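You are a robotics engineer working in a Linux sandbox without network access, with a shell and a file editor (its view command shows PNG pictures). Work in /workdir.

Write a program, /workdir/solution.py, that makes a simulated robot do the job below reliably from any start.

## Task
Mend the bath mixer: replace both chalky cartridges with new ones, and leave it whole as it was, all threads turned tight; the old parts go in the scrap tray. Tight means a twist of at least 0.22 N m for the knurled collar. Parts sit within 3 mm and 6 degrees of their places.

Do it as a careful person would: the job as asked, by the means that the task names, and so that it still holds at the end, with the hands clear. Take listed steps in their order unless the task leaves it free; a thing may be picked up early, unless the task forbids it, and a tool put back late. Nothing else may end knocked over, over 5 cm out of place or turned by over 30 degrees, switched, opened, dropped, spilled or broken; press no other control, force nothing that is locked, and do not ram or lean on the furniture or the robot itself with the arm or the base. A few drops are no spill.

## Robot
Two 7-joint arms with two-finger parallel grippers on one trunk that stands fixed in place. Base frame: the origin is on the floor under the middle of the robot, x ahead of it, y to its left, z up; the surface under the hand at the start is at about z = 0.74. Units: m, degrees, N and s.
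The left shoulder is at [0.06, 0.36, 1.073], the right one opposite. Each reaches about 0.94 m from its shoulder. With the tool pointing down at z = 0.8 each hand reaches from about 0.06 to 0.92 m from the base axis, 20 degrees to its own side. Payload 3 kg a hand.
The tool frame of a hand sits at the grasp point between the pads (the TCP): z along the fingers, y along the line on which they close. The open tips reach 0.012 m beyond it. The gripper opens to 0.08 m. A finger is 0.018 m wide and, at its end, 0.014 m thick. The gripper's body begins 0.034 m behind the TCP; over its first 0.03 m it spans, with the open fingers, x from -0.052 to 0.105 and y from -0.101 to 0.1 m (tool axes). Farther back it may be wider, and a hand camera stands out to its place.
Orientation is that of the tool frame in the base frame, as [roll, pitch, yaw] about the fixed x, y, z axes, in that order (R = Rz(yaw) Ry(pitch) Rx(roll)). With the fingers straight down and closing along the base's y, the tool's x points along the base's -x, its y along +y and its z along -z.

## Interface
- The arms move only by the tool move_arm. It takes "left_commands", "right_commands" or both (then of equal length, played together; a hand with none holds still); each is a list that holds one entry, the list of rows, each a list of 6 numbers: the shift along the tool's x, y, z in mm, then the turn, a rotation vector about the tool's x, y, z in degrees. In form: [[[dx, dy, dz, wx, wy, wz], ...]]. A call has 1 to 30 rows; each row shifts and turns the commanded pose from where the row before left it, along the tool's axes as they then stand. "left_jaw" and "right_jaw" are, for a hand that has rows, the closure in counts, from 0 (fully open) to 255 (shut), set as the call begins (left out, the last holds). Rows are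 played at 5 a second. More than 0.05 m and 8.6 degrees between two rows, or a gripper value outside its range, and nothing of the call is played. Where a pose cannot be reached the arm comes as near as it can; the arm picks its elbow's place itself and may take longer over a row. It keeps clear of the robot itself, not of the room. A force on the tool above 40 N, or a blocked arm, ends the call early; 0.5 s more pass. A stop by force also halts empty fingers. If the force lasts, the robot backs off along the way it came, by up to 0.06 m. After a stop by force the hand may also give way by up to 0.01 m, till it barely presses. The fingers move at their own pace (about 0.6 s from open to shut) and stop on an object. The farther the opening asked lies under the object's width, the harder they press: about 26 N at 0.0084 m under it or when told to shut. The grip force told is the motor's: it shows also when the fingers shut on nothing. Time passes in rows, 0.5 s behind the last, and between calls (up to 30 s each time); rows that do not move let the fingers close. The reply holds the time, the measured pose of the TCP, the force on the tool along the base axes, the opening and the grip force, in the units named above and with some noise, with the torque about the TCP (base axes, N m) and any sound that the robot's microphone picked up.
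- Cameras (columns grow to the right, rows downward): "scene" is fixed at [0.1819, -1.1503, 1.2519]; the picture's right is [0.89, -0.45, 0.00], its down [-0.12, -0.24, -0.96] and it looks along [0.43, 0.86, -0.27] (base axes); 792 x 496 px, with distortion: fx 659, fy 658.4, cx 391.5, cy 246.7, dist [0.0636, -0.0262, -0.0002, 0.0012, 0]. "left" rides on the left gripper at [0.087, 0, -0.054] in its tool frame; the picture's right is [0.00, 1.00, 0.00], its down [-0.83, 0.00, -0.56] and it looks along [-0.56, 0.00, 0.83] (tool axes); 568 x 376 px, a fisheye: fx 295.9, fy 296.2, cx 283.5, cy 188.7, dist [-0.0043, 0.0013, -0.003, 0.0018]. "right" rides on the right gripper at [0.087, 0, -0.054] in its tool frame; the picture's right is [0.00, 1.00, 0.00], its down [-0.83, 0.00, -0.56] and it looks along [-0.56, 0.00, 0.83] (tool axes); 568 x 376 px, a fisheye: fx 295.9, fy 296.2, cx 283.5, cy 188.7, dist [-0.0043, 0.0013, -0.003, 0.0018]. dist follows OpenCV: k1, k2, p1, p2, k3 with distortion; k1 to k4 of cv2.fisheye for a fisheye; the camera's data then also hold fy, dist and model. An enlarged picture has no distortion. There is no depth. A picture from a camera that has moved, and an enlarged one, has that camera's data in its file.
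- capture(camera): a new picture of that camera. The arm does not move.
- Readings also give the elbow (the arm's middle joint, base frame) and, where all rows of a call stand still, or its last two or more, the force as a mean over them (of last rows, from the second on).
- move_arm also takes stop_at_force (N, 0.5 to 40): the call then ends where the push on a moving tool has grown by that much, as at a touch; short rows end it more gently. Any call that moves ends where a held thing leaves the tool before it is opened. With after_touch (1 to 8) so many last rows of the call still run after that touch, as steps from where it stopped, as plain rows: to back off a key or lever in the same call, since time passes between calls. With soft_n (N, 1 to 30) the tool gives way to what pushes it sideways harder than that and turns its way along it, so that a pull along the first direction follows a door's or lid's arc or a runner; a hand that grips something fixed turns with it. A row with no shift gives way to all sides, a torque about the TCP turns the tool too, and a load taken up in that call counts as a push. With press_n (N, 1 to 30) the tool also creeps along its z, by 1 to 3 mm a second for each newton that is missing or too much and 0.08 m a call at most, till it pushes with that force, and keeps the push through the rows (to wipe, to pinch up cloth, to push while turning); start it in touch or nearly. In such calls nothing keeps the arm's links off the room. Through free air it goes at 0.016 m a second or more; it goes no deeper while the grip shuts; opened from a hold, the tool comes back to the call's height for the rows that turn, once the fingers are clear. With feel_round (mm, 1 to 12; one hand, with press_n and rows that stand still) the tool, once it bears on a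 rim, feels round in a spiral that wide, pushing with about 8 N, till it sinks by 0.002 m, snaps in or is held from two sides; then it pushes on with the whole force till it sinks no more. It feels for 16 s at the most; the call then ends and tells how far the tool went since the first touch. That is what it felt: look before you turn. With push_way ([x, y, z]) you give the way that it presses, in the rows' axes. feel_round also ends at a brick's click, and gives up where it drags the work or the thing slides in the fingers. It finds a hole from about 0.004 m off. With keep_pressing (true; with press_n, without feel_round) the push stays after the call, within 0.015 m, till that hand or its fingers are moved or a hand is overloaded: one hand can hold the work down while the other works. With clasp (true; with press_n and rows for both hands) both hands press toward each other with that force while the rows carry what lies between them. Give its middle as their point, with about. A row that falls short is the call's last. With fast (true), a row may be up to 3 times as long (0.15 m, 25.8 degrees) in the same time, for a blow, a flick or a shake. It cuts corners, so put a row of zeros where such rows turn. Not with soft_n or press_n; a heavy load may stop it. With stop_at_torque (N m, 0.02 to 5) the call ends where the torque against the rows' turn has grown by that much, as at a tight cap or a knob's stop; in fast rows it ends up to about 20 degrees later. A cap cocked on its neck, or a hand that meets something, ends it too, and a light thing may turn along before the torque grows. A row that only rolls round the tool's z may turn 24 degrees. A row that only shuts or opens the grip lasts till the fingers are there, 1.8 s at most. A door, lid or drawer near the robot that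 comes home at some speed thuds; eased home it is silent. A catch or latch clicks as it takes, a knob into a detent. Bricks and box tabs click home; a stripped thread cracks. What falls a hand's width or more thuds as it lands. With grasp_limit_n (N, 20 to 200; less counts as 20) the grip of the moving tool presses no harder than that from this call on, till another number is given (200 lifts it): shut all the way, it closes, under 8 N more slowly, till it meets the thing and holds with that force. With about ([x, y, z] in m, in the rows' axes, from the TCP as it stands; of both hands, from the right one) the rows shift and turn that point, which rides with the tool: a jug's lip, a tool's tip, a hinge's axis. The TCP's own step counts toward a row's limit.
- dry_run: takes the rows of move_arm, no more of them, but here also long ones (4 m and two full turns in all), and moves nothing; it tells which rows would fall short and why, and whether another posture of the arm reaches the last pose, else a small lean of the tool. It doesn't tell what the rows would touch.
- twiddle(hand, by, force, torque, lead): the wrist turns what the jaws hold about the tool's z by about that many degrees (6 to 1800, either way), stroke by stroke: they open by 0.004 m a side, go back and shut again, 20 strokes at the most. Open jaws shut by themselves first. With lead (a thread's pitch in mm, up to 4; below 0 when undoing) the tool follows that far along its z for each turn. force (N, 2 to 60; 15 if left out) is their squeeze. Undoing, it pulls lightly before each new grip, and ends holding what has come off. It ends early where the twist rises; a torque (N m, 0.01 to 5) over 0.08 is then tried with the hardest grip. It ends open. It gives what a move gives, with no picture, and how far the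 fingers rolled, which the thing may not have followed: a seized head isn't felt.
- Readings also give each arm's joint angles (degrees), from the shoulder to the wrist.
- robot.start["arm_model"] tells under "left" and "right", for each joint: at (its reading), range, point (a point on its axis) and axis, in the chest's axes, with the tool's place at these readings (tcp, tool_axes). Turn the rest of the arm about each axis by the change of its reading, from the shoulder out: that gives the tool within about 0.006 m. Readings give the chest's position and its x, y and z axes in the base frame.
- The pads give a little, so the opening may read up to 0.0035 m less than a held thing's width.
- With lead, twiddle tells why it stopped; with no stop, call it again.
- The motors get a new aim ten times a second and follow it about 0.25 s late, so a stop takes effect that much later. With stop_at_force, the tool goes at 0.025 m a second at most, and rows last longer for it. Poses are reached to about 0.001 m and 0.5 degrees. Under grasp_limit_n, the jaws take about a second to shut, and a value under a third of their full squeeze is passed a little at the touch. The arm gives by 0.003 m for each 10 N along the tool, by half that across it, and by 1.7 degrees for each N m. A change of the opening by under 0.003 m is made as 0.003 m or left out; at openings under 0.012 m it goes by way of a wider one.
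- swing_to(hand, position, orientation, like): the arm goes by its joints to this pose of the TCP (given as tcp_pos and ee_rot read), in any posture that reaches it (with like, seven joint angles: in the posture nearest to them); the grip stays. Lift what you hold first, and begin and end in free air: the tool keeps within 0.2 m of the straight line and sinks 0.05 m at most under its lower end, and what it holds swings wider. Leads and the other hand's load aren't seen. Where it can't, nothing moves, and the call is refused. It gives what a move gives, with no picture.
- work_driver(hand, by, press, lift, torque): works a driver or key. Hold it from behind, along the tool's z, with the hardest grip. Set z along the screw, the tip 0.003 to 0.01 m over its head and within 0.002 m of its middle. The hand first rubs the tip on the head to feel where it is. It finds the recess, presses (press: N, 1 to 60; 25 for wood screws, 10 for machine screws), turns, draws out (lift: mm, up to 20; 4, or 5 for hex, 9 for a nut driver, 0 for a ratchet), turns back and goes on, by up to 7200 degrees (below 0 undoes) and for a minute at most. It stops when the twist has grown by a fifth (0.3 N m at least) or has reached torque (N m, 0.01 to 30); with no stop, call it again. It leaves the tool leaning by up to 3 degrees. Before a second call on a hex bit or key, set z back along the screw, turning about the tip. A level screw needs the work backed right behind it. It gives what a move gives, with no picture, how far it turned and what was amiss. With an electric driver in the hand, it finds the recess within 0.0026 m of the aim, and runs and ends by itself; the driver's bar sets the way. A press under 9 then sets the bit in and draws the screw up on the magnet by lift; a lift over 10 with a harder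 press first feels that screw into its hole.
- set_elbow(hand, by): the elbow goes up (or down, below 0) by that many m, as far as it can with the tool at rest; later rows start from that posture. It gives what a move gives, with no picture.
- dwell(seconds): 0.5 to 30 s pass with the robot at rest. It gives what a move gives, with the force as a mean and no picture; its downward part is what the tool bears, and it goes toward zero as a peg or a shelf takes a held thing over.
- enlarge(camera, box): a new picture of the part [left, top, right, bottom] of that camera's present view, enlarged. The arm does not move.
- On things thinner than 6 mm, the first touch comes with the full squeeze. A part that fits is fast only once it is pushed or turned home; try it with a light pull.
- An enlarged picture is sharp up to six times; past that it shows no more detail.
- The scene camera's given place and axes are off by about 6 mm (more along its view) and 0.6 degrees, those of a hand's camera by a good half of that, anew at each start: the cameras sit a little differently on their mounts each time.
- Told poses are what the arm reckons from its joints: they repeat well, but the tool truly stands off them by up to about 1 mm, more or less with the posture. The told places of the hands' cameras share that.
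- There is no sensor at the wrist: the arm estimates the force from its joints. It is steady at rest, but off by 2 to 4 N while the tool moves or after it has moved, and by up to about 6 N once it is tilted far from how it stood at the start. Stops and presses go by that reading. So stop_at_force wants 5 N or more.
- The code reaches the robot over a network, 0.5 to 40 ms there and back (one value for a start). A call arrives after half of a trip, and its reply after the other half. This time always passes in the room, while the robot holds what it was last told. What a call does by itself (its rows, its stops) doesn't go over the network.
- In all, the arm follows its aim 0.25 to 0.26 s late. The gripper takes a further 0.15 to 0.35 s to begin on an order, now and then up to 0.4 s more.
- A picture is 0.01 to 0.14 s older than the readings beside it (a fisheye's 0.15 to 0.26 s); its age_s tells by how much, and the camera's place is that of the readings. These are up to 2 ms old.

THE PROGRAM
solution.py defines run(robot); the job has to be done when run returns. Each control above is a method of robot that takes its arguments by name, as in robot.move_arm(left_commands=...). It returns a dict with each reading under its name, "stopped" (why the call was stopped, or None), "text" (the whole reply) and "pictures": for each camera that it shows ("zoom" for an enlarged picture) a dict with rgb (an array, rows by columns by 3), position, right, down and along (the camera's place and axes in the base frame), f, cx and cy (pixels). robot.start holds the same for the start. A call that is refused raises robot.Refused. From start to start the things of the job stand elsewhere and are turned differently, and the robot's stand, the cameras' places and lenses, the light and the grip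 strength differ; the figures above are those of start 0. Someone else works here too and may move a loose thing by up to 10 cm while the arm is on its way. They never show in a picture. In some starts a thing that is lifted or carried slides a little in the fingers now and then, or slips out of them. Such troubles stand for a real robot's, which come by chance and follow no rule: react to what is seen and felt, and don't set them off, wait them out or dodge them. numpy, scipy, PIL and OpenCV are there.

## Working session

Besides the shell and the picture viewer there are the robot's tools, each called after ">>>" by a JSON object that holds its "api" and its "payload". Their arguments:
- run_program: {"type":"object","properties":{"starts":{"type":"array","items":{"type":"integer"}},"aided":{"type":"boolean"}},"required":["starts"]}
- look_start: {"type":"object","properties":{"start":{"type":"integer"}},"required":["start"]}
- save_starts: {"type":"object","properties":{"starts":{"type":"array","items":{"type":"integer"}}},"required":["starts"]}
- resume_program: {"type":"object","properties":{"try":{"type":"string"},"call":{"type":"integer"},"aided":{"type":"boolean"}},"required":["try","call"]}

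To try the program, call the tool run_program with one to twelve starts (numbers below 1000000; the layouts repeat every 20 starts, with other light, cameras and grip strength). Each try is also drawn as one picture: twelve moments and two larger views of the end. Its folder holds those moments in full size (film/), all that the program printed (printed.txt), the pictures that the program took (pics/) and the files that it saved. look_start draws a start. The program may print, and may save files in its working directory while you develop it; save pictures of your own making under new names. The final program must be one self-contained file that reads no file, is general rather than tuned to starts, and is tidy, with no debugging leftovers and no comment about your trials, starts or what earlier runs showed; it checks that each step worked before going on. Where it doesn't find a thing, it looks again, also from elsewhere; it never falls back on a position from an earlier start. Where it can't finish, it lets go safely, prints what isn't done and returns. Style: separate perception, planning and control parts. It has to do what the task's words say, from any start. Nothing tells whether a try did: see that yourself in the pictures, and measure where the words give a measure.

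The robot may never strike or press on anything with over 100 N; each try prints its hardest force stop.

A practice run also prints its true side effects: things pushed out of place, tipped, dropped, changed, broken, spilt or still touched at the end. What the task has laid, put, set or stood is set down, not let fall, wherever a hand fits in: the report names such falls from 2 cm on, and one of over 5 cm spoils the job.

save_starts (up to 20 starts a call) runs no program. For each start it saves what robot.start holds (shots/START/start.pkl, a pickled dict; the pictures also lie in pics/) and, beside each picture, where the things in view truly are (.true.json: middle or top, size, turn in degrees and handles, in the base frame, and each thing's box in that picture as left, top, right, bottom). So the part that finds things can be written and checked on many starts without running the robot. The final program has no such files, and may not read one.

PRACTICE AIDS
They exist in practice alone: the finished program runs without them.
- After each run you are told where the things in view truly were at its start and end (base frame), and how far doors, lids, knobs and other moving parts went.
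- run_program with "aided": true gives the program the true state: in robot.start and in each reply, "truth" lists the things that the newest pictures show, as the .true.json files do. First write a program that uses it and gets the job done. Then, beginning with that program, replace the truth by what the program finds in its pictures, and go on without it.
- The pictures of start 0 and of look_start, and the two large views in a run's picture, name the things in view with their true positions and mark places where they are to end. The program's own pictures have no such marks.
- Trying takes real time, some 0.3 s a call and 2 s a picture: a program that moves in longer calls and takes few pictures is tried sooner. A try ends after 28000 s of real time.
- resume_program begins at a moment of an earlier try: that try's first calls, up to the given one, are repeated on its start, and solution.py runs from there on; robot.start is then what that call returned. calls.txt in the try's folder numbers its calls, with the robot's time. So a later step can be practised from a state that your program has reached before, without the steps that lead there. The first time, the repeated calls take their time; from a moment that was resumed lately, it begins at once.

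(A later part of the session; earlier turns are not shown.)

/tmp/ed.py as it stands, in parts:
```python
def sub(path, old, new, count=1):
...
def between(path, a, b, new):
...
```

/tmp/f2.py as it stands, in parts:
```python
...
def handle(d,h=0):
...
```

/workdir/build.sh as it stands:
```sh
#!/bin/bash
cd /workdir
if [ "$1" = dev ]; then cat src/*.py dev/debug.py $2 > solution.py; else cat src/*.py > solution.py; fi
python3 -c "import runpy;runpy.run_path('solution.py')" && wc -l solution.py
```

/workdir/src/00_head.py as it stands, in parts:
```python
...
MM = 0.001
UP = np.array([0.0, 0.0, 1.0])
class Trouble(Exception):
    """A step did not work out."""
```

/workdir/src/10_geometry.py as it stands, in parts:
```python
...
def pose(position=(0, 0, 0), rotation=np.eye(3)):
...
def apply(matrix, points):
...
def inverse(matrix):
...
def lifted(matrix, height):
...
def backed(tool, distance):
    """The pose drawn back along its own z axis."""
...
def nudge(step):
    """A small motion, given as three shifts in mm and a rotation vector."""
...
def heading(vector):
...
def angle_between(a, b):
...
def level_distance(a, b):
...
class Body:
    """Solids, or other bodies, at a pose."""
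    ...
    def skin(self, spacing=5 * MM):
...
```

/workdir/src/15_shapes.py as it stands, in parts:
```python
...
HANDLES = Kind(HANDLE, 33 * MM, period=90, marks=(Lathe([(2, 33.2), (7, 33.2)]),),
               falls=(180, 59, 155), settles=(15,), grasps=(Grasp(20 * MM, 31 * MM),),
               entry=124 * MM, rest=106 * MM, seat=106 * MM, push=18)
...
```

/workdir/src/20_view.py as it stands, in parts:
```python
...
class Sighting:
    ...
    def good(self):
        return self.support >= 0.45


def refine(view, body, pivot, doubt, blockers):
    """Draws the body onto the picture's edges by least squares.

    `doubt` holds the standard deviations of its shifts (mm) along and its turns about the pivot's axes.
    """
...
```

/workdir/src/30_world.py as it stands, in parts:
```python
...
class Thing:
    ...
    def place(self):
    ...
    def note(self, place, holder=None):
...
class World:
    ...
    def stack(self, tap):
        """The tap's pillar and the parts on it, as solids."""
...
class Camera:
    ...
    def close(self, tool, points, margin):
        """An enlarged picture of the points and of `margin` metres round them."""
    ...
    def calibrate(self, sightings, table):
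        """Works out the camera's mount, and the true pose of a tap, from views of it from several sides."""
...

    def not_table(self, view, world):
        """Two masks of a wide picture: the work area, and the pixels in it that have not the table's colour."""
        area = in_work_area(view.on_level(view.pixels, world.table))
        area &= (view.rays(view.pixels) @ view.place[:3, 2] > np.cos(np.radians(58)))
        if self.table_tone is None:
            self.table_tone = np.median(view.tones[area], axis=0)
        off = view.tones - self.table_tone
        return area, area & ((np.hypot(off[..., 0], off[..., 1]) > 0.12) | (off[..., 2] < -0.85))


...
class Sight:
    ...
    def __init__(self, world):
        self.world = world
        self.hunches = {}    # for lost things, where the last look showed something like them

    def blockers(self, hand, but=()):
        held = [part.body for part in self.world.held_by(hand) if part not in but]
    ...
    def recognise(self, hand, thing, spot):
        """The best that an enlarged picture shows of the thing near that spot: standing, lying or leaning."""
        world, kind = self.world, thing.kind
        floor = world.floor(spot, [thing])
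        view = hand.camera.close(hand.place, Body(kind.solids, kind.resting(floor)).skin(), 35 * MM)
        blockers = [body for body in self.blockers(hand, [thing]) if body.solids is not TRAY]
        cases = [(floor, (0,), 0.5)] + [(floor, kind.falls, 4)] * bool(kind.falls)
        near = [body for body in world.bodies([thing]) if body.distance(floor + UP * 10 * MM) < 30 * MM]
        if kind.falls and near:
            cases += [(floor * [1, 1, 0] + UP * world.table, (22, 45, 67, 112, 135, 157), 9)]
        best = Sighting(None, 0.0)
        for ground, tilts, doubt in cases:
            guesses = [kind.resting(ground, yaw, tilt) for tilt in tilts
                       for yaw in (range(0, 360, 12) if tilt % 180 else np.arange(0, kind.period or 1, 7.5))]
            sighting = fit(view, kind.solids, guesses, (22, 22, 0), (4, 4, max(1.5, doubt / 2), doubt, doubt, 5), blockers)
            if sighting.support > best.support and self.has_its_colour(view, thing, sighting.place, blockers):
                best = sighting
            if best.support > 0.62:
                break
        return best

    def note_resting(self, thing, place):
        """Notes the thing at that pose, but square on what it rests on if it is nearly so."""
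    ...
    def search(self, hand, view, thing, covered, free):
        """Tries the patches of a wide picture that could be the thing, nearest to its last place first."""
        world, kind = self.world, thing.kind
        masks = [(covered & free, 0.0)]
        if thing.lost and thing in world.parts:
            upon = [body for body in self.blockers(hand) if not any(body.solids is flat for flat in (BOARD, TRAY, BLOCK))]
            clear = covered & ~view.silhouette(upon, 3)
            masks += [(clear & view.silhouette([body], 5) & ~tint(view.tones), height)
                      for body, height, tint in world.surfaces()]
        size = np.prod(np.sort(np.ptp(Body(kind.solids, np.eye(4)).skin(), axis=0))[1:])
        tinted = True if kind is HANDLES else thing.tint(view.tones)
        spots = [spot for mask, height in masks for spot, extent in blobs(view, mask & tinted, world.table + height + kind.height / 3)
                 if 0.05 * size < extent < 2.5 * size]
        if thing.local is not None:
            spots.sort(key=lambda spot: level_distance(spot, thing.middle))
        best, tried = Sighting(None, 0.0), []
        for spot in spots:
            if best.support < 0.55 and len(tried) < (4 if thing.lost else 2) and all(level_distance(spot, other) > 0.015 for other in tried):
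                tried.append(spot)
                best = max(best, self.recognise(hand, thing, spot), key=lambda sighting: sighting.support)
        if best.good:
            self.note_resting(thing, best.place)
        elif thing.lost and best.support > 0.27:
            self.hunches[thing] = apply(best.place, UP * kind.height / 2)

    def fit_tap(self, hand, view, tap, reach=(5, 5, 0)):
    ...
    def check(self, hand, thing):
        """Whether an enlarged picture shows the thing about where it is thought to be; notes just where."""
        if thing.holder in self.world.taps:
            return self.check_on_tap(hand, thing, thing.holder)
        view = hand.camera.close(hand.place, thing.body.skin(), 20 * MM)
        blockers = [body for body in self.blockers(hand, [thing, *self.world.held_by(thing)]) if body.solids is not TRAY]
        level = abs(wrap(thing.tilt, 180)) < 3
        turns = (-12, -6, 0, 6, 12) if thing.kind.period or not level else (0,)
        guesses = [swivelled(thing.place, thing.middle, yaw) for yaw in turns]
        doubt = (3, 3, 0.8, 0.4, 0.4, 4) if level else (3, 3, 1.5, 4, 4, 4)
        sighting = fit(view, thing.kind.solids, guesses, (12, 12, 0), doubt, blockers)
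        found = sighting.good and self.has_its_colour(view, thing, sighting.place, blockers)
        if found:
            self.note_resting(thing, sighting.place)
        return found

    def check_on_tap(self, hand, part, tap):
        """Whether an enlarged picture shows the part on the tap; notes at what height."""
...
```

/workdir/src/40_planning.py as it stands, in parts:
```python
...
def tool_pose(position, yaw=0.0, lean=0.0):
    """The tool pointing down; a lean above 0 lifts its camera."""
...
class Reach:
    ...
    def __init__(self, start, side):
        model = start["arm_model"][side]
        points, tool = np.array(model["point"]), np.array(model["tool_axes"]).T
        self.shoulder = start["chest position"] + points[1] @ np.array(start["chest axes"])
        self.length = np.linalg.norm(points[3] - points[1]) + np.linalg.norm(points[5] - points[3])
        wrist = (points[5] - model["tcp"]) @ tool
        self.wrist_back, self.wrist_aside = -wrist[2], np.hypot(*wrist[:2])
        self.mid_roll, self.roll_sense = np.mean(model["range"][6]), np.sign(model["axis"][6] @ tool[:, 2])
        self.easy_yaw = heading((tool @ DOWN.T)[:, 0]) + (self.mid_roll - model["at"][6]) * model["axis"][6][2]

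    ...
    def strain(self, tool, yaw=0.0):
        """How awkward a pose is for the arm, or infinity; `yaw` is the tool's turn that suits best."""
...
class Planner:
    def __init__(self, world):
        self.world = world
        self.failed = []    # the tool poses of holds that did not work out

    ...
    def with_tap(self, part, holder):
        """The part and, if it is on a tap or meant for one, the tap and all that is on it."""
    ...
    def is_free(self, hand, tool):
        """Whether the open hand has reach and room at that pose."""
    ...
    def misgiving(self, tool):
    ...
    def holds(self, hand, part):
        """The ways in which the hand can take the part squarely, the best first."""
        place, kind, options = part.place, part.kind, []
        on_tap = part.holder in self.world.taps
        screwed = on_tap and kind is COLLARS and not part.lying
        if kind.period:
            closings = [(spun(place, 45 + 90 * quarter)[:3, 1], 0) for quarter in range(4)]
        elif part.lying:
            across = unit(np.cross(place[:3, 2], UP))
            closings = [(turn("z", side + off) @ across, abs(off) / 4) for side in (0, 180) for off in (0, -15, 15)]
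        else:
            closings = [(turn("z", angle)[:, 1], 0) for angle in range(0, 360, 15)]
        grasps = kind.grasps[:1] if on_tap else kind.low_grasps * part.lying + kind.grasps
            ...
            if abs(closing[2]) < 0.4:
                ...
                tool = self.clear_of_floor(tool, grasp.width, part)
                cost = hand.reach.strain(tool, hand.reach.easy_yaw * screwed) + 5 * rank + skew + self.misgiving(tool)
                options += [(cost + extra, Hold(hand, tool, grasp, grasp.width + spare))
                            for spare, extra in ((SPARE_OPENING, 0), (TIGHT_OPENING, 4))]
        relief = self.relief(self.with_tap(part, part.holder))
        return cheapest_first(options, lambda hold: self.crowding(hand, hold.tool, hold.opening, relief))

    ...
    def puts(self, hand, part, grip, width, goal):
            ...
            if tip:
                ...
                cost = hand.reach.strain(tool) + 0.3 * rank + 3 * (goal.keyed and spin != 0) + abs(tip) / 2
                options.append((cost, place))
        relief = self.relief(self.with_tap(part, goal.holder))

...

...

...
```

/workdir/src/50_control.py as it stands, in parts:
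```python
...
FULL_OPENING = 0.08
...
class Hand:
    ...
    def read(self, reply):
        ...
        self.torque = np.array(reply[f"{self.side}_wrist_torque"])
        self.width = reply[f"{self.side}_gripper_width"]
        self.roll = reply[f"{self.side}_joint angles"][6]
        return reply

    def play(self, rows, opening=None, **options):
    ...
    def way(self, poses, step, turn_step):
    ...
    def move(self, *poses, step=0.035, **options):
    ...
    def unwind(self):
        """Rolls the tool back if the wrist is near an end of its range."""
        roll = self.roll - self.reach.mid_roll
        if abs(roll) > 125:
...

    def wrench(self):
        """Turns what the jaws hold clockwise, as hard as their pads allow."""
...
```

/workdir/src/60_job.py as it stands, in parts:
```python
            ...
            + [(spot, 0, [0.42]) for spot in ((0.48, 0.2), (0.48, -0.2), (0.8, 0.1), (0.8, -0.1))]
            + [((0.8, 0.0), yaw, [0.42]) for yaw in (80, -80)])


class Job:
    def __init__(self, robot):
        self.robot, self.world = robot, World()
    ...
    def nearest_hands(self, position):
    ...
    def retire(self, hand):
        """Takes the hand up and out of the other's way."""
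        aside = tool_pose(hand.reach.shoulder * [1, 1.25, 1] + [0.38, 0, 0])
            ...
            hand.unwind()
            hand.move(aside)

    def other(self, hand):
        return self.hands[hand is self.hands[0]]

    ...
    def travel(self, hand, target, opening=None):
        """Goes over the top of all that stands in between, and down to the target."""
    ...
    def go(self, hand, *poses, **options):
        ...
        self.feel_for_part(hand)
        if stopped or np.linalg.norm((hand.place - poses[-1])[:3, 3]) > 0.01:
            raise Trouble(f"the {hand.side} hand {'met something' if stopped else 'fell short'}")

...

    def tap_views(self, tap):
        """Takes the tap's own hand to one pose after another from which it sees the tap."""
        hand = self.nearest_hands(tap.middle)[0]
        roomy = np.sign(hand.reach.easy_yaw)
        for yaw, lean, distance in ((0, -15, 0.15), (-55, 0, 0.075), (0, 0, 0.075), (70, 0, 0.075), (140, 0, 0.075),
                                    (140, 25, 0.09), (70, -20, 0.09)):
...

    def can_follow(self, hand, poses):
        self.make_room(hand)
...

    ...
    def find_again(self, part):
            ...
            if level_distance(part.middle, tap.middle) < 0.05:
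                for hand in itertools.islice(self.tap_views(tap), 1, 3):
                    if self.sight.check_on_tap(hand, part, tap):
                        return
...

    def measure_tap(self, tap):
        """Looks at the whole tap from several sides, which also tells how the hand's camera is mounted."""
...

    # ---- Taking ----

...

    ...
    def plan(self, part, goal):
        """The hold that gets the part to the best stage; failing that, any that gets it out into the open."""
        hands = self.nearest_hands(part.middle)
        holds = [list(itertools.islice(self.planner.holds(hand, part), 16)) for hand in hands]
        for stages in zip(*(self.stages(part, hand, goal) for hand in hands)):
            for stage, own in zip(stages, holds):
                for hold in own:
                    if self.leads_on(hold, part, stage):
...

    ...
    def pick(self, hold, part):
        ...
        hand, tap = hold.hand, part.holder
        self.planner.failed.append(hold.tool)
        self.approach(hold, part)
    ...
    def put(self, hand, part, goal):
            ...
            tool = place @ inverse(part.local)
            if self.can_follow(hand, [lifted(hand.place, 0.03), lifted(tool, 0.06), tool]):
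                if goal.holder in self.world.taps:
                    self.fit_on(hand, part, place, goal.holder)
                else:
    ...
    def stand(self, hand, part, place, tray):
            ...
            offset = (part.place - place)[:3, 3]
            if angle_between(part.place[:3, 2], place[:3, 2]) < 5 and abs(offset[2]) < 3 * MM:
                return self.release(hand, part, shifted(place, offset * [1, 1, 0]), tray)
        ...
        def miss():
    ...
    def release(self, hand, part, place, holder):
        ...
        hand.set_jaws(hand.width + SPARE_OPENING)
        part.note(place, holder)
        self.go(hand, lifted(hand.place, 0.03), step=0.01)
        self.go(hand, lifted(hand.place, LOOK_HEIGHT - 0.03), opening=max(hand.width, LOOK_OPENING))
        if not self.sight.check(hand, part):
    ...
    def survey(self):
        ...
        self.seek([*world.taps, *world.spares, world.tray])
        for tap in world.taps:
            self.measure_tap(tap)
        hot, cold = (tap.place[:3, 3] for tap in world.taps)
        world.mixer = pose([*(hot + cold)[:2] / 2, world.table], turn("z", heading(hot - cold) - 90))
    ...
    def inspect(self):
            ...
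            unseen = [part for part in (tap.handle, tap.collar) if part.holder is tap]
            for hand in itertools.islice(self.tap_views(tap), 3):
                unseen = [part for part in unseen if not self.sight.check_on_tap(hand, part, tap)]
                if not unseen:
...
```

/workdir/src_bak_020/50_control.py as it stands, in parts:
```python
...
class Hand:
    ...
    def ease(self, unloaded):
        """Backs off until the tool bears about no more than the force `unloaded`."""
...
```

```bash
cd /workdir && cat /tmp/ed.py; cp -r src src_bak_026; cat > /tmp/e1.py <<'E'
import sys; sys.path.insert(0,'/tmp')
from ed import *
J,C,W,P,V=[f'/workdir/src/{n}.py' for n in('60_job','50_control','30_world','40_planning','20_view')]
# control
sub(C,'''        self.width = reply[f"{self.side}_gripper_width"]
        self.roll = reply[f"{self.side}_joint angles"][6]
        return reply
''','''        self.width = 0.0 if "left the tool" in reply.get("text", "") else reply[f"{self.side}_gripper_width"]
        self.joints = reply[f"{self.side}_joint angles"]
        return reply

    @property
    def twisted(self):
        """Whether the arm's shoulder is wound up, which narrows its reach."""
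        return np.abs(self.joints[:3]).max() > 100
''')
sub(C,"roll = self.roll - self.reach.mid_roll","roll = self.joints[6] - self.reach.mid_roll")
sub(C,'''    def wrench(self):''','''    def untwist(self):
        """Goes back to the posture that the arm began with, at the same pose of the tool; it needs free air."""
        orientation = Rotation.from_matrix(self.place[:3, :3]).as_euler("xyz", degrees=True)
        with contextlib.suppress(self.robot.Refused):
            self.read(self.robot.swing_to(hand=self.side, position=self.place[:3, 3].tolist(),
                                          orientation=orientation.tolist(), like=self.reach.easy_joints))

    def wrench(self):''')
sub(P,'''        self.mid_roll, self.roll_sense =''','''        self.easy_joints = [float(angle) for angle in model["at"]]
        self.mid_roll, self.roll_sense =''')
sub(J,'''        """Takes the hand up and out of the other's way."""''','''        """Takes the hand up and out of the other's way, with its arm at ease."""''')
sub(J,'''            hand.move(aside)
''','''            hand.move(aside)
        if hand.twisted:
            hand.untwist()
''')
sub(J,'''        if stopped or np.linalg.norm((hand.place - poses[-1])[:3, 3]) > 0.01:
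''','''        miss = inverse(poses[-1]) @ hand.place
        if stopped or np.linalg.norm(miss[:3, 3]) > 0.01 or angle_between(miss[:3, 2], UP) > 4:
''')
sub(J,'''        hands = self.nearest_hands(part.middle)
        holds =''','''        hands = self.nearest_hands(part.middle)
        for hand in hands:
            if hand.twisted:
                self.retire(hand)
        holds =''')
sub(J,"abs(offset[2]) < 3 * MM","offset[2] < 3 * MM")
sub(J,'''lifted(tool, 0.06), tool]):
                if goal.holder''','''lifted(tool, 0.06), tool]):
                self.planner.failed.append(tool)
                if goal.holder''')
sub(P,'''                options.append((cost, place))
        relief = self.relief(self.with_tap(part, goal.holder))''','''                options.append((cost + self.misgiving(tool), place))
        relief = self.relief(self.with_tap(part, goal.holder))''')
sub(P,"self.failed = []    # the tool poses of holds that did not work out","self.tried = []    # the tool poses tried since a part last came to hand or to rest")
for f in (J,P):
    s=open(f).read().replace('planner.failed','planner.tried').replace('self.failed','self.tried'); open(f,'w').write(s)
sub(J,'''        part.note(place, holder)
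        self.go(hand, lifted(hand.place, 0.03)''','''        part.note(place, holder)
        self.planner.tried.clear()
        self.go(hand, lifted(hand.place, 0.03)''')
sub(P,'''                cost = hand.reach.strain(tool, hand.reach.easy_yaw * screwed) + 5 * rank + skew + self.misgiving(tool)
''','''                cost = hand.reach.strain(tool, hand.reach.easy_yaw * screwed) + 5 * rank + skew + self.misgiving(tool)
                if kind.period and part.tilt < 90:
                    cost += angle_between(tool[:3, 2], -place[:3, 2]) / 6
''')
# sight
sub(W,'''        turns = (-12, -6, 0, 6, 12) if thing.kind.period or not level else (0,)
''','''        turns = (-12, -6, 0, 6, 12) if not level else np.arange(-0.5, 0.5, 1 / 30) * thing.kind.period
''')
sub(W,"for yaw in turns]\n        doubt","for yaw in np.unique(turns)]\n        doubt")
E
python3 /tmp/e1.py && ./build.sh; grep -n "def calibrate" -A 16 src/30_world.py | head -5
```

```text
def sub(path, old, new, count=1):
    s=open(path).read()
    assert s.count(old)>=1, (path, old)
    open(path,'w').write(s.replace(old,new,count))
def between(path, a, b, new):
    s=open(path).read()
    i=s.index(a); j=s.index(b,i) if b else len(s)
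    open(path,'w').write(s[:i]+new+s[j:])
2103 solution.py
195:    def calibrate(self, sightings, table):
196-        """Works out the camera's mount, and the true pose of a tap, from views of it from several sides."""
197-        marks = np.array([[0, 0, 60], [0, 0, 95], [0, 0, 130]]) * MM
198-        start = np.r_[np.mean([place[:2, 3] for _, place in sightings], axis=0), table]
199-
```

```bash
cd /workdir && cat > /tmp/e2.py <<'E'
import sys; sys.path.insert(0,'/tmp')
from ed import *
J,C,W,P,V=[f'/workdir/src/{n}.py' for n in('60_job','50_control','30_world','40_planning','20_view')]
sub(W,'''        turns = (-12, -6, 0, 6, 12) if not level else np.arange(-0.5, 0.5, 1 / 30) * thing.kind.period
''','''        turns = range(-42, 43, 6) if thing.kind.period or not level else (0,)
''')
sub(W,"for yaw in np.unique(turns)]","for yaw in turns]")
between(W,'    def calibrate(','    def not_table','''    def calibrate(self, sightings, foot, doubt):
        """Works out the camera's mount from views of a tap, and tells where the tap's foot truly is.

        The foot is known to within `doubt` mm across the table.
        """
        marks = np.array([[0, 0, 60], [0, 0, 95], [0, 0, 130]]) * MM
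        doubts = np.array([3, 3, 3, 0.3, 0.3, 0.3, doubt, doubt, 0.8])

        def misfit(values):
            mount, points = nudge(values[:6]), foot + values[6:] * MM + marks
            errors = [apply(inverse(view.told @ mount), points) - apply(inverse(view.place) @ place, marks)
                      for view, place in sightings]
            return np.r_[np.ravel(errors) / (0.8 * MM), values / doubts]

        values = least_squares(misfit, np.zeros(9), loss="soft_l1").x
        self.mount = nudge(values[:6])
        return foot + values[6:] * MM

''')
between(J,'    def tap_views(','    def can_follow','''    def tap_views(self, hand, tap):
        """Takes the hand to one pose after another from which it sees the tap."""
        roomy = np.sign(hand.reach.easy_yaw)
        for yaw, lean, distance in TAP_VIEWS:
            tool = backed(tool_pose(apply(tap.place, UP * HANDLES.seat), yaw * roomy, lean), distance)
            if self.planner.is_free(hand, tool) and self.can_follow(hand, [tool]):
                self.travel(hand, tool, FULL_OPENING)
                yield tool

''')
sub(J,'''            + [((0.8, 0.0), yaw, [0.42]) for yaw in (80, -80)])
''','''            + [((0.8, 0.0), yaw, [0.42]) for yaw in (80, -80)])
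# The views of a tap: the tool's yaw, its lean and its distance.
TAP_VIEWS = ((0, -15, 0.15), (-55, 0, 0.075), (0, 0, 0.075), (70, 0, 0.075), (140, 0, 0.075), (140, 25, 0.09),
             (70, -20, 0.09))
''')
sub(J,'''                for hand in itertools.islice(self.tap_views(tap), 1, 3):
                    if self.sight.check_on_tap(hand, part, tap):''','''                hand = self.nearest_hands(tap.middle)[0]
                for _ in itertools.islice(self.tap_views(hand, tap), 1, 3):
                    if self.sight.check_on_tap(hand, part, tap):''')
between(J,'    def measure_tap(','    # ---- Taking','''    def measure_tap(self, hand, tap, doubt):
        """Looks at the whole tap from several sides, which also tells how the hand's camera is mounted.

        The tap's place is known to within `doubt` mm.  Tells in how many views it showed.
        """
        sightings, foot = [], np.array([*tap.place[:2, 3], self.world.table])
        for _ in self.tap_views(hand, tap):
            view = hand.camera.close(hand.place, Body(self.world.stack(tap), tap.place).skin(), 5 * MM)
            sighting = self.sight.fit_tap(hand, view, tap, reach=(10, 10, 8))
            if sighting.good:
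                sightings.append((view, sighting.place))
                tap.note(pose(hand.camera.calibrate(sightings, foot, doubt), tap.place[:3, :3]))
            if len(sightings) > 2 and self.sight.check_on_tap(hand, tap.handle, tap):
                tap.handle_turn = heading(tap.handle.local[:3, 0])
        return len(sightings)

''')
sub(J,'''        for tap in world.taps:
            self.measure_tap(tap)
''','''        owners = [self.nearest_hands(tap.middle)[0] for tap in world.taps]
        for hand, tap in zip(owners, world.taps):
            if self.measure_tap(hand, tap, doubt=30) < 3:
                raise Trouble(f"the {tap.name} does not show well")
        for hand in set(self.hands) - set(owners):
            self.measure_tap(hand, min(world.taps, key=lambda tap: level_distance(tap.middle, hand.reach.shoulder)), 1)
''')
sub(J,'''            for hand in itertools.islice(self.tap_views(tap), 3):
''','''            hand = self.nearest_hands(tap.middle)[0]
            for _ in itertools.islice(self.tap_views(hand, tap), 3):
''')
# weak sightings want a second view
sub(W,'''        self.hunches = {}    # for lost things, where the last look showed something like them
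''','''        self.hunches = {}     # for lost things, where the last look showed something like them
        self.glimpses = {}    # for lost things, the sightings that were not plain enough to go by
''')
sub(W,'''            if best.support < 0.55 and len(tried)''','''            if not best.plain and len(tried)''')
sub(W,'''            if best.support > 0.62:
''','''            if best.plain:
''')
sub(W,'''        if best.good:
            self.note_resting(thing, best.place)
        elif thing.lost and best.support > 0.27:
            self.hunches[thing] = apply(best.place, UP * kind.height / 2)
''','''        if best.plain or best.good and self.seen_twice(thing, best.place, view.eye):
            self.glimpses.pop(thing, None)
            self.note_resting(thing, best.place)
        elif thing.lost and best.support > 0.27:
            self.hunches[thing] = apply(best.place, UP * kind.height / 2)

    def seen_twice(self, thing, place, eye):
        """Notes a faint sighting; tells whether one from elsewhere showed the same."""
        ends = apply(place, np.outer([0, thing.kind.height], UP))
        earlier = self.glimpses.setdefault(thing, [])
        earlier.append((eye, ends))
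        return any(np.linalg.norm(eye - other_eye) > 0.04 and np.abs(ends - other_ends).max() < 7 * MM
                   for other_eye, other_ends in earlier)
''')
sub(V,'''        return self.support >= 0.45
''','''        return self.support >= 0.45

    @property
    def plain(self):
        """Whether it can be trusted even where the thing was not expected."""
        return self.support >= 0.6
''')
E
python3 /tmp/e2.py && ./build.sh; grep -h "recognise" runs/02[1-6]_*/log.txt | awk '{for(i=1;i<=NF;i++) if($i=="sup"){s=$(i+1)}; n=$4" "$5" "$6; ok=($0 ~ /err \[/); if(s>=0.42) print s, ok, $5,$6}' | sed 's/ sup//' | awk '{b=int($1*20)/20; k=b" "$2; c[k]++} END{for(k in c) print k,c[k]}' | sort -n
```

```text
2129 solution.py
0.4 0 7
0.45 0 12
0.45 1 11
0.5 0 5
0.5 1 15
0.55 0 3
0.55 1 12
0.6 0 5
0.6 1 20
0.65 0 2
0.65 1 28
0.7 0 2
0.7 1 39
0.75 0 5
0.75 1 37
0.8 1 20
0.85 0 1
0.85 1 16
0.9 1 6
0.95 1 1
```

```bash
cd /workdir && sed -i 's/                yield tool$/                yield/' src/60_job.py && grep -n "yield" src/60_job.py && ./build.sh dev
```

```text
97:                yield
2200 solution.py
```

>>> {"api": "run_program", "payload": {"starts": [14,16,19,2,4,5], "aided": true}}

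```text
start 14: the program ran to its end; ended at 1504 s after 735 calls; force stops 0; side effects: none; picture: runs/029_start14/film.png
truly, at the start (base frame, m): brass cartridge middle [0.784, 0.162, 0.772], turned 120.0 degrees; hot tap handle middle [0.68, 0.195, 0.863], turned -90.0 degrees; brass cartridge middle [0.569, 0.37, 0.772], turned 14.0 degrees; cold tap handle middle [0.68, 0.045, 0.863], turned -90.0 degrees; knurled collar middle [0.68, 0.195, 0.821], turned -90.0 degrees; knurled collar middle [0.68, 0.045, 0.821], turned -90.0 degrees; chalky cartridge middle [0.68, 0.195, 0.832], turned -90.0 degrees; chalky cartridge middle [0.68, 0.045, 0.832], turned -90.0 degrees; scrap tray top [0.624, -0.167, 0.744], turned -113.0 degrees; scrap tray middle [0.624, -0.167, 0.752], turned -113.0 degrees
truly, at the end (base frame, m): brass cartridge middle [0.68, 0.046, 0.832], turned 104.0 degrees; hot tap handle middle [0.68, 0.196, 0.862], turned -90.0 degrees; brass cartridge middle [0.679, 0.195, 0.832], turned 14.0 degrees; cold tap handle middle [0.68, 0.045, 0.862], turned -91.0 degrees; knurled collar middle [0.68, 0.195, 0.821], turned -42.0 degrees; knurled collar middle [0.68, 0.045, 0.821], turned 117.0 degrees; chalky cartridge middle [0.594, -0.181, 0.776], turned -65.0 degrees; chalky cartridge middle [0.637, -0.15, 0.776], turned -90.0 degrees; scrap tray top [0.624, -0.169, 0.744], turned -113.0 degrees; spares block middle [0.69, 0.39, 0.749], turned -90.0 degrees
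The mixer is mended.

start 16: the program ran to its end; ended at 1855 s after 850 calls; force stops 0; side effects: none; picture: runs/029_start16/film.png
truly, at the start (base frame, m): brass cartridge middle [0.596, 0.315, 0.772], turned -54.0 degrees; hot tap handle middle [0.68, -0.005, 0.863], turned -90.0 degrees; brass cartridge middle [0.581, 0.059, 0.772], turned 128.0 degrees; cold tap handle middle [0.68, -0.155, 0.863], turned -90.0 degrees; knurled collar middle [0.68, -0.005, 0.821], turned -90.0 degrees; knurled collar middle [0.68, -0.155, 0.821], turned -90.0 degrees; chalky cartridge middle [0.68, -0.005, 0.832], turned -90.0 degrees; chalky cartridge middle [0.68, -0.155, 0.832], turned -90.0 degrees; scrap tray top [0.623, -0.357, 0.744], turned -112.0 degrees; scrap tray middle [0.623, -0.357, 0.752], turned -112.0 degrees; spares block middle [0.69, 0.19, 0.749], turned -90.0 degrees
truly, at the end (base frame, m): brass cartridge middle [0.68, -0.005, 0.832], turned -54.0 degrees; hot tap handle middle [0.68, -0.004, 0.862], turned -89.0 degrees; brass cartridge middle [0.68, -0.155, 0.832], turned 66.0 degrees; cold tap handle middle [0.681, -0.155, 0.862], turned -90.0 degrees; knurled collar middle [0.68, -0.005, 0.821], turned -61.0 degrees; knurled collar middle [0.68, -0.155, 0.821], turned -87.0 degrees; chalky cartridge middle [0.656, -0.344, 0.776], turned -88.0 degrees; chalky cartridge middle [0.613, -0.377, 0.776], turned -91.0 degrees; scrap tray top [0.624, -0.357, 0.744], turned -112.0 degrees; scrap tray middle [0.624, -0.357, 0.752], turned -112.0 degrees
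Taking stock, as the cold collar does not get tight.
Taking stock, as the hot collar does not get tight.
The mixer is mended.

start 19: the program ran to its end; ended at 1549 s after 705 calls; force stops 0; side effects: none; picture: runs/029_start19/film.png
truly, at the start (base frame, m): brass cartridge middle [0.565, 0.186, 0.772], turned 114.0 degrees; hot tap handle middle [0.68, 0.195, 0.863], turned -90.0 degrees; brass cartridge middle [0.767, 0.263, 0.772], turned 2.0 degrees; cold tap handle middle [0.68, 0.045, 0.863], turned -90.0 degrees; knurled collar middle [0.68, 0.195, 0.821], turned -90.0 degrees; knurled collar middle [0.68, 0.045, 0.821], turned -90.0 degrees; chalky cartridge middle [0.68, 0.195, 0.832], turned -90.0 degrees; chalky cartridge middle [0.68, 0.045, 0.832], turned -90.0 degrees; scrap tray top [0.649, -0.144, 0.744], turned -56.0 degrees; scrap tray middle [0.649, -0.144, 0.752], turned -56.0 degrees; spares block middle [0.69, 0.39, 0.749], turned -90.0 degrees
truly, at the end (base frame, m): brass cartridge middle [0.68, 0.046, 0.832], turned 144.0 degrees; hot tap handle middle [0.68, 0.195, 0.862], turned -90.0 degrees; brass cartridge middle [0.68, 0.196, 0.832], turned 2.0 degrees; cold tap handle middle [0.68, 0.045, 0.862], turned -90.0 degrees; knurled collar middle [0.68, 0.195, 0.821], turned 111.0 degrees; knurled collar middle [0.68, 0.045, 0.821], turned 94.0 degrees; chalky cartridge middle [0.658, -0.11, 0.776], turned -90.0 degrees; chalky cartridge middle [0.629, -0.167, 0.776], turned -45.0 degrees; scrap tray top [0.649, -0.145, 0.744], turned -56.0 degrees; spares block middle [0.69, 0.39, 0.749], turned -90.0 degrees
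The mixer is mended.

start 2: the program ran to its end; ended at 1700 s after 772 calls; force stops 0; side effects: none; picture: runs/029_start2/film.png
truly, at the start (base frame, m): brass cartridge middle [0.619, 0.128, 0.772], turned 16.0 degrees; hot tap handle middle [0.78, 0.095, 0.863], turned -90.0 degrees; brass cartridge middle [0.736, 0.2, 0.772], turned -11.0 degrees; cold tap handle middle [0.78, -0.055, 0.863], turned -90.0 degrees; knurled collar middle [0.78, 0.095, 0.821], turned -90.0 degrees; knurled collar middle [0.78, -0.055, 0.821], turned -90.0 degrees; chalky cartridge middle [0.78, 0.095, 0.832], turned -90.0 degrees; chalky cartridge middle [0.78, -0.055, 0.832], turned -90.0 degrees; scrap tray top [0.636, -0.25, 0.744], turned -109.0 degrees; scrap tray middle [0.636, -0.25, 0.752], turned -109.0 degrees
truly, at the end (base frame, m): brass cartridge middle [0.78, -0.054, 0.832], turned 14.0 degrees; hot tap handle middle [0.78, 0.096, 0.862], turned -90.0 degrees; brass cartridge middle [0.78, 0.096, 0.832], turned 4.0 degrees; cold tap handle middle [0.78, -0.054, 0.862], turned -90.0 degrees; knurled collar middle [0.78, 0.095, 0.821], turned 110.0 degrees; knurled collar middle [0.78, -0.055, 0.821], turned -55.0 degrees; chalky cartridge middle [0.659, -0.258, 0.776], turned 47.0 degrees; chalky cartridge middle [0.613, -0.243, 0.776], turned -88.0 degrees; scrap tray top [0.636, -0.25, 0.744], turned -109.0 degrees; scrap tray middle [0.636, -0.25, 0.752], turned -109.0 degrees
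The mixer is mended.

start 4: the program ran to its end; ended at 6232 s after 2530 calls; force stops 0; side effects: none; picture: runs/029_start4/film.png
truly, at the start (base frame, m): brass cartridge middle [0.795, 0.141, 0.772], turned 57.0 degrees; hot tap handle middle [0.73, 0.145, 0.863], turned -90.0 degrees; brass cartridge middle [0.602, 0.247, 0.772], turned -115.0 degrees; cold tap handle middle [0.73, -0.005, 0.863], turned -90.0 degrees; knurled collar middle [0.73, 0.145, 0.821], turned -90.0 degrees; knurled collar middle [0.73, -0.005, 0.821], turned -90.0 degrees; chalky cartridge middle [0.73, 0.145, 0.832], turned -90.0 degrees; chalky cartridge middle [0.73, -0.005, 0.832], turned -90.0 degrees; scrap tray top [0.735, -0.216, 0.744], turned -75.0 degrees; scrap tray middle [0.735, -0.216, 0.752], turned -75.0 degrees; spares block middle [0.74, 0.34, 0.749], turned -90.0 degrees; leaflet middle [0.955, 0.17, 0.873], turned -94.0 degrees
truly, at the end (base frame, m): brass cartridge middle [0.73, -0.005, 0.832], turned 57.0 degrees; hot tap handle middle [0.729, 0.145, 0.862], turned -90.0 degrees; brass cartridge middle [0.73, 0.145, 0.832], turned -116.0 degrees; cold tap handle middle [0.73, -0.005, 0.862], turned 92.0 degrees; knurled collar middle [0.73, 0.145, 0.821], turned -42.0 degrees; knurled collar middle [0.73, -0.005, 0.821], turned -96.0 degrees; chalky cartridge middle [0.713, -0.222, 0.776], turned -122.0 degrees; chalky cartridge middle [0.762, -0.213, 0.776], turned -6.0 degrees; scrap tray top [0.735, -0.215, 0.744], turned -75.0 degrees
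Taking stock, as the old cold cartridge is nowhere to be seen.
The mixer is mended.

start 5: the program ran to its end; ended at 1552 s after 704 calls; force stops 0; side effects: none; picture: runs/029_start5/film.png
truly, at the start (base frame, m): brass cartridge middle [0.575, 0.118, 0.772], turned -124.0 degrees; hot tap handle middle [0.73, 0.045, 0.863], turned -90.0 degrees; brass cartridge middle [0.808, 0.336, 0.772], turned 106.0 degrees; cold tap handle middle [0.73, -0.105, 0.863], turned -90.0 degrees; knurled collar middle [0.73, 0.045, 0.821], turned -90.0 degrees; knurled collar middle [0.73, -0.105, 0.821], turned -90.0 degrees; chalky cartridge middle [0.73, 0.045, 0.832], turned -90.0 degrees; chalky cartridge middle [0.73, -0.105, 0.832], turned -90.0 degrees; scrap tray top [0.665, -0.239, 0.744], turned -85.0 degrees; scrap tray middle [0.665, -0.239, 0.752], turned -85.0 degrees
truly, at the end (base frame, m): brass cartridge middle [0.73, -0.105, 0.832], turned 25.0 degrees; hot tap handle middle [0.729, 0.045, 0.862], turned -90.0 degrees; brass cartridge middle [0.73, 0.045, 0.832], turned 106.0 degrees; cold tap handle middle [0.73, -0.105, 0.862], turned -90.0 degrees; knurled collar middle [0.73, 0.045, 0.821], turned -35.0 degrees; knurled collar middle [0.73, -0.105, 0.821], turned -154.0 degrees; chalky cartridge middle [0.641, -0.241, 0.776], turned -90.0 degrees; chalky cartridge middle [0.699, -0.242, 0.776], turned -90.0 degrees; scrap tray top [0.665, -0.238, 0.744], turned -85.0 degrees; scrap tray middle [0.665, -0.238, 0.752], turned -85.0 degrees
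The mixer is mended.
```

```bash
cd /workdir; for s in 14 16 19 2 4 5; do echo == $s; grep "PRINT\|hand_over\|lay_down\|\] drag\|end cpu" runs/029_start$s/log.txt | cut -c1-130 | head -40; done; cat runs/029_start14/printed.txt | tail -5
```

```text
== 14
[395 t834] lay_down ['left', 'new cartridge']
[405 t850] PRINT Trying again, as the new cartridge is not where it was put.
[735 t1504] PRINT The mixer is mended.
[735 t1504] end cpu 214.824150144 real 1422.6345615386963 rss 529.41796875
== 16
[393 t808] PRINT Trying again, as the new cartridge has gone.
[405 t820] PRINT Trying again, as the new cartridge has gone.
[476 t917] PRINT Trying again, as the cold collar slipped out.
[586 t1252] PRINT Taking stock, as the cold collar does not get tight.
[726 t1656] PRINT Taking stock, as the hot collar does not get tight.
[850 t1855] PRINT The mixer is mended.
[850 t1855] end cpu 247.947452472 real 1862.7502710819244 rss 529.58984375
== 19
[129 t197] PRINT Trying again, as the cold handle slipped out.
[705 t1549] PRINT The mixer is mended.
[705 t1549] end cpu 232.99619288 real 1538.446007490158 rss 544.78515625
== 2
[174 t407] PRINT Trying again, as the hot collar slipped out.
[217 t580] PRINT Trying again, as the cold collar slipped out.
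[536 t1214] hand_over ['left', 'hot collar', 'right']
[772 t1700] PRINT The mixer is mended.
[772 t1700] end cpu 234.149015128 real 1617.0858702659607 rss 539.578125
== 4
[116 t184] PRINT Trying again, as the cold handle slipped out.
[274 t660] PRINT Trying again, as the old cold cartridge slipped out.
[296 t686] PRINT Trying again, as no hand finds a way to move the old cold cartridge.
[638 t1566] PRINT Trying again, as no hand finds a way to move the old cold cartridge.
[718 t1776] PRINT Trying again, as no hand finds a way to move the old cold cartridge.
[865 t2143] PRINT Trying again, as no hand finds a way to move the old cold cartridge.
[1245 t3100] PRINT Taking stock, as the old cold cartridge is nowhere to be seen.
[1592 t4048] PRINT Trying again, as no hand finds a way to move the old cold cartridge.
[1918 t4963] drag ['old cold cartridge']
[1953 t5042] drag ['old cold cartridge']
[1988 t5123] hand_over ['right', 'old cold cartridge', 'left']
[1988 t5123] lay_down ['right', 'old cold cartridge']
[1997 t5146] PRINT Trying again, as the old cold cartridge is not where it was put.
[2014 t5174] hand_over ['right', 'old cold cartridge', 'left']
[2436 t6057] PRINT Trying again, as the right hand fell short.
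[2449 t6086] PRINT Trying again, as the fingers missed the cold handle.
[2457 t6100] PRINT Trying again, as the cold handle has gone.
[2530 t6232] PRINT The mixer is mended.
[2530 t6232] end cpu 2565.094981156 real 6283.22815155983 rss 532.46875
== 5
[704 t1552] PRINT The mixer is mended.
[704 t1552] end cpu 196.676784347 real 1470.8412964344025 rss 532.8203125
The mixer is mended.
```

```bash
cd /workdir && grep -A400 "\] tighten" runs/029_start16/log.txt | grep "twiddle\|tighten\|PRINT\|check_on_tap.*collar" | sed 's/{.*} p/p/; s/ F \[.*w / w /' | cut -c1-290 | head -60
```

```text
[517 t971] tighten ['cold tap']
[521 t978]   fit142 check_on_tap cold collar sup 0.78 [ 0.6794 -0.1554  0.8178] tilt 0.3 yaw -0 moved [-0.2 -0.1  0. ] err [-0.5 -0.4  0.3] 0.8s
[526 t1016]    twiddle right p [0.6798, -0.155, 0.837] [-179.8, 0.6, -120.7] w 0.0585 g 0.0  ['fingers rolled: 360.0', 'strokes: 4']
[528 t1018]   fit144 check_on_tap cold collar sup 0.78 [ 0.6795 -0.1558  0.8168] tilt 0.3 yaw -0 moved [-0.2 -0.3 -1.9] err [-0.5 -0.8  1.3] 0.6s
[531 t1052]    twiddle right p [0.68, -0.1554, 0.836] [-179.8, 0.9, -121.0] w 0.0585 g 0.1  ['fingers rolled: 360.0', 'strokes: 4']
[533 t1053]   fit146 check_on_tap cold collar sup 0.77 [ 0.6795 -0.156   0.8149] tilt 0.3 yaw -0 moved [-0.3 -0.3 -2. ] err [-0.5 -0.9  0.4] 0.7s
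[536 t1087]    twiddle right p [0.6801, -0.155, 0.8337] [179.5, 0.8, -121.4] w 0.0583 g 0.0  ['fingers rolled: 360.0', 'strokes: 4']
[538 t1089]   fit148 check_on_tap cold collar sup 0.78 [ 0.6791 -0.1562  0.8131] tilt 0.4 yaw -0 moved [-0.3 -0.3 -0. ] err [-0.8 -1.1  0.6] 0.7s
[542 t1106]    twiddle right p [0.6787, -0.1571, 0.8336] [179.7, 0.3, -129.3] w 0.0585 g 0.0 STOP ['fingers rolled: 2.0', 'strokes: 2', 'stopped: the twist at the wrist rose to the torque asked for']
[544 t1108]   fit150 check_on_tap cold collar sup 0.78 [ 0.6792 -0.1558  0.8131] tilt 0.3 yaw -0 moved [-0.3 -0.2 -0. ] err [-0.8 -0.8  1.6] 0.7s
[551 t1129]    twiddle right p [0.6789, -0.1562, 0.8329] [-179.7, 0.2, -129.6] w 0.0585 g 0.0 STOP ['fingers rolled: 0.0', 'strokes: 2', 'stopped: the twist at the wrist rose to the torque asked for']
[553 t1130]   fit152 check_on_tap cold collar sup 0.79 [ 0.6792 -0.1559  0.813 ] tilt 0.4 yaw -0 moved [-0.3 -0.2 -0. ] err [-0.8 -0.8  1.5] 0.6s
[556 t1147]    twiddle right p [0.6791, -0.1563, 0.8335] [179.5, 0.4, -131.1] w 0.0585 g 0.0 STOP ['fingers rolled: 1.0', 'strokes: 2', 'stopped: the twist at the wrist rose to the torque asked for']
[558 t1148]   fit154 check_on_tap cold collar sup 0.80 [ 0.6791 -0.1558  0.8132] tilt 0.3 yaw -0 moved [-0.3 -0.2  0. ] err [-0.9 -0.8  1.7] 0.7s
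[565 t1169]    twiddle right p [0.6794, -0.1562, 0.8348] [179.3, 0.4, -132.2] w 0.0585 g 0.0 STOP ['fingers rolled: 0.0', 'strokes: 2', 'stopped: the twist at the wrist rose to the torque asked for']
[567 t1171]   fit156 check_on_tap cold collar sup 0.79 [ 0.6792 -0.156   0.813 ] tilt 0.3 yaw -0 moved [-0.3 -0.2 -0. ] err [-0.7 -0.9  1.5] 0.6s
[570 t1188]    twiddle right p [0.6791, -0.1559, 0.8335] [179.5, 0.6, -134.1] w 0.0587 g 0.1 STOP ['fingers rolled: 1.0', 'strokes: 2', 'stopped: the twist at the wrist rose to the torque asked for']
[572 t1190]   fit158 check_on_tap cold collar sup 0.79 [ 0.679  -0.1558  0.813 ] tilt 0.4 yaw -0 moved [-0.2 -0.1 -0.1] err [-1.  -0.8  1.5] 0.7s
[574 t1205]    twiddle right p [0.6794, -0.1557, 0.8334] [179.2, 0.6, -132.8] w 0.0585 g 0.1 STOP ['fingers rolled: 0.0', 'strokes: 2', 'stopped: the twist at the wrist rose to the torque asked for']
[576 t1207]   fit160 check_on_tap cold collar sup 0.79 [ 0.6792 -0.156   0.8131] tilt 0.3 yaw -0 moved [-0.2 -0.2  0. ] err [-0.7 -0.9  1.6] 0.7s
[578 t1241]    twiddle right p [0.6804, -0.1555, 0.8336] [179.7, -0.8, 165.5] w 0.0587 g 0.0 STOP ['fingers rolled: 268.0', 'strokes: 4', 'stopped: the twist at the wrist rose to the torque asked for']
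[580 t1243]   fit162 check_on_tap cold collar sup 0.77 [ 0.6788 -0.1551  0.8132] tilt 0.3 yaw -0 moved [-0.2 -0.  -0. ] err [-1.2 -0.2  1.7] 0.6s
[586 t1252]   fit164 check_on_tap cold collar sup 0.74 [ 0.6792 -0.1551  0.8128] tilt 0.6 yaw -0 moved [-0.3  0.2 -2. ] err [-0.7 -0.1  1.3] 0.8s
[586 t1252] PRINT Taking stock, as the cold collar does not get tight.
[586 t1252] tighten ['cold tap']
[590 t1259]   fit166 check_on_tap cold collar sup 0.76 [ 0.6795 -0.1557  0.8126] tilt 0.5 yaw -0 moved [-0.2 -0.3  0.1] err [-0.5 -0.6  1.1] 0.8s
[598 t1294]    twiddle right p [0.6796, -0.1553, 0.8324] [180.0, 0.2, 167.3] w 0.0605 g 0.1 STOP ['fingers rolled: 69.0', 'strokes: 4', 'stopped: the twist at the wrist rose to the torque asked for']
[600 t1296]   fit168 check_on_tap cold collar sup 0.77 [ 0.6789 -0.1552  0.8131] tilt 0.3 yaw -0 moved [-0.5  0.1  0.1] err [-1.1 -0.2  1.6] 0.6s
[608 t1318]    twiddle right p [0.6796, -0.155, 0.8339] [180.0, 0.2, 150.0] w 0.0605 g 0.0 STOP ['fingers rolled: 0.0', 'strokes: 2', 'stopped: the twist at the wrist rose to the torque asked for']
[612 t1322]   fit170 check_on_tap cold collar sup 0.72 [ 0.6793 -0.1546  0.8127] tilt 0.5 yaw -0 moved [-0.3  0.2 -0.2] err [-0.7  0.3  1.2] 0.8s
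[654 t1384]   fit178 check_on_tap hot collar sup 0.71 [ 0.6789 -0.0052  0.8191] tilt 0.4 yaw 165 moved [-0.3  0.   0.2] err [-1.  -0.2  1.6] 0.9s
[654 t1384] tighten ['hot tap']
[660 t1402]   fit180 check_on_tap hot collar sup 0.73 [ 0.6792 -0.0057  0.8182] tilt 0.4 yaw 165 moved [-0.3 -0.1  0.1] err [-0.8 -0.7  0.7] 0.9s
[664 t1439]    twiddle right p [0.6801, -0.005, 0.8369] [179.9, 0.0, -120.2] w 0.06 g 0.1  ['fingers rolled: 360.0', 'strokes: 4']
[666 t1441]   fit182 check_on_tap hot collar sup 0.76 [ 0.6794 -0.0062  0.8171] tilt 0.4 yaw 165 moved [-0.2  0.  -0.1] err [-0.6 -1.1  0.6] 0.7s
[672 t1478]    twiddle right p [0.6798, -0.0055, 0.8368] [179.7, -0.2, -120.1] w 0.0595 g 0.1  ['fingers rolled: 360.0', 'strokes: 4']
[674 t1479]   fit184 check_on_tap hot collar sup 0.76 [ 0.6793 -0.0058  0.8149] tilt 0.3 yaw 165 moved [-0.5 -0.3 -3.8] err [-0.6 -0.8  0.4] 0.6s
[681 t1516]    twiddle right p [0.68, -0.0054, 0.8338] [178.5, -0.5, -120.6] w 0.0585 g 0.0  ['fingers rolled: 360.0', 'strokes: 4']
[683 t1518]   fit186 check_on_tap hot collar sup 0.78 [ 0.6793 -0.0058  0.8132] tilt 0.4 yaw 165 moved [-0.3 -0.2 -0.1] err [-0.7 -0.8  0.7] 0.6s
[687 t1536]    twiddle right p [0.6795, -0.006, 0.8337] [179.5, -0.8, -133.3] w 0.0585 g 0.1 STOP ['fingers rolled: 11.0', 'strokes: 2', 'stopped: the twist at the wrist rose to the torque asked for']
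[689 t1538]   fit188 check_on_tap hot collar sup 0.80 [ 0.679  -0.0058  0.8131] tilt 0.4 yaw 165 moved [-0.2 -0.1 -0.1] err [-0.9 -0.8  1.6] 0.6s
[691 t1553]    twiddle right p [0.6795, -0.006, 0.8337] [179.3, -1.0, -133.6] w 0.0585 g 0.0 STOP ['fingers rolled: 1.0', 'strokes: 2', 'stopped: the twist at the wrist rose to the torque asked for']
[693 t1555]   fit190 check_on_tap hot collar sup 0.80 [ 0.6792 -0.0058  0.8131] tilt 0.4 yaw 165 moved [-0.2 -0.1 -0. ] err [-0.8 -0.8  1.6] 0.6s
[695 t1570]    twiddle right p [0.6796, -0.0057, 0.8338] [180.0, -0.5, -134.8] w 0.0585 g 0.0 STOP ['fingers rolled: 1.0', 'strokes: 2', 'stopped: the twist at the wrist rose to the torque asked for']
[697 t1572]   fit192 check_on_tap hot collar sup 0.80 [ 0.6792 -0.0061  0.8133] tilt 0.4 yaw 165 moved [-0.2 -0.1  0. ] err [-0.7 -1.1  1.8] 0.6s
[702 t1591]    twiddle right p [0.6792, -0.0061, 0.8344] [-179.9, -0.7, -135.0] w 0.0585 g 0.0 STOP ['fingers rolled: 0.0', 'strokes: 2', 'stopped: the twist at the wrist rose to the torque asked for']
[704 t1592]   fit194 check_on_tap hot collar sup 0.80 [ 0.679  -0.0061  0.8133] tilt 0.4 yaw 165 moved [-0.2 -0.2  0. ] err [-0.9 -1.1  1.8] 0.6s
[711 t1612]    twiddle right p [0.6793, -0.0058, 0.8339] [180.0, -0.7, -136.4] w 0.0585 g 0.0 STOP ['fingers rolled: 0.0', 'strokes: 2', 'stopped: the twist at the wrist rose to the torque asked for']
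[713 t1614]   fit196 check_on_tap hot collar sup 0.79 [ 0.6793 -0.0058  0.8132] tilt 0.4 yaw 165 moved [-0.2 -0.1  0. ] err [-0.7 -0.8  1.7] 0.6s
[715 t1630]    twiddle right p [0.6793, -0.0057, 0.8338] [-180.0, -0.5, -136.9] w 0.0583 g 0.1 STOP ['fingers rolled: 1.0', 'strokes: 2', 'stopped: the twist at the wrist rose to the torque asked for']
[717 t1631]   fit198 check_on_tap hot collar sup 0.80 [ 0.679  -0.0059  0.8131] tilt 0.4 yaw 165 moved [-0.2 -0.1  0. ] err [-1.  -0.9  1.6] 0.6s
[719 t1647]    twiddle right p [0.6794, -0.0057, 0.8338] [179.9, -0.3, -136.8] w 0.0583 g 0.2 STOP ['fingers rolled: 0.0', 'strokes: 2', 'stopped: the twist at the wrist rose to the torque asked for']
[721 t1648]   fit200 check_on_tap hot collar sup 0.81 [ 0.6791 -0.0061  0.8131] tilt 0.4 yaw 165 moved [-0.2 -0.1  0. ] err [-0.9 -1.   1.6] 0.5s
[726 t1656]   fit202 check_on_tap hot collar sup 0.76 [ 0.6794 -0.0054  0.8136] tilt 0.4 yaw 165 moved [-0.2 -0.2  0. ] err [-0.6 -0.4  2.1] 0.7s
[726 t1656] PRINT Taking stock, as the hot collar does not get tight.
[726 t1656] tighten ['hot tap']
[730 t1662]   fit204 check_on_tap hot collar sup 0.75 [ 0.6796 -0.0058  0.8123] tilt 0.4 yaw 165 moved [-0.2 -0.2 -2.1] err [-0.3 -0.8  0.8] 0.7s
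[735 t1684]    twiddle right p [0.6796, -0.0055, 0.8325] [-179.5, 0.1, -137.1] w 0.0605 g 0.0 STOP ['fingers rolled: 16.0', 'strokes: 2', 'stopped: the twist at the wrist rose to the torque asked for']
[737 t1685]   fit206 check_on_tap hot collar sup 0.79 [ 0.6791 -0.0057  0.8132] tilt 0.3 yaw 165 moved [-0.3 -0.3  0.1] err [-0.9 -0.6  1.7] 0.6s
[741 t1704]    twiddle right p [0.6797, -0.0054, 0.8339] [-179.9, 0.2, -166.3] w 0.0602 g 0.0 STOP ['fingers rolled: 2.0', 'strokes: 2', 'stopped: the twist at the wrist rose to the torque asked for']
```

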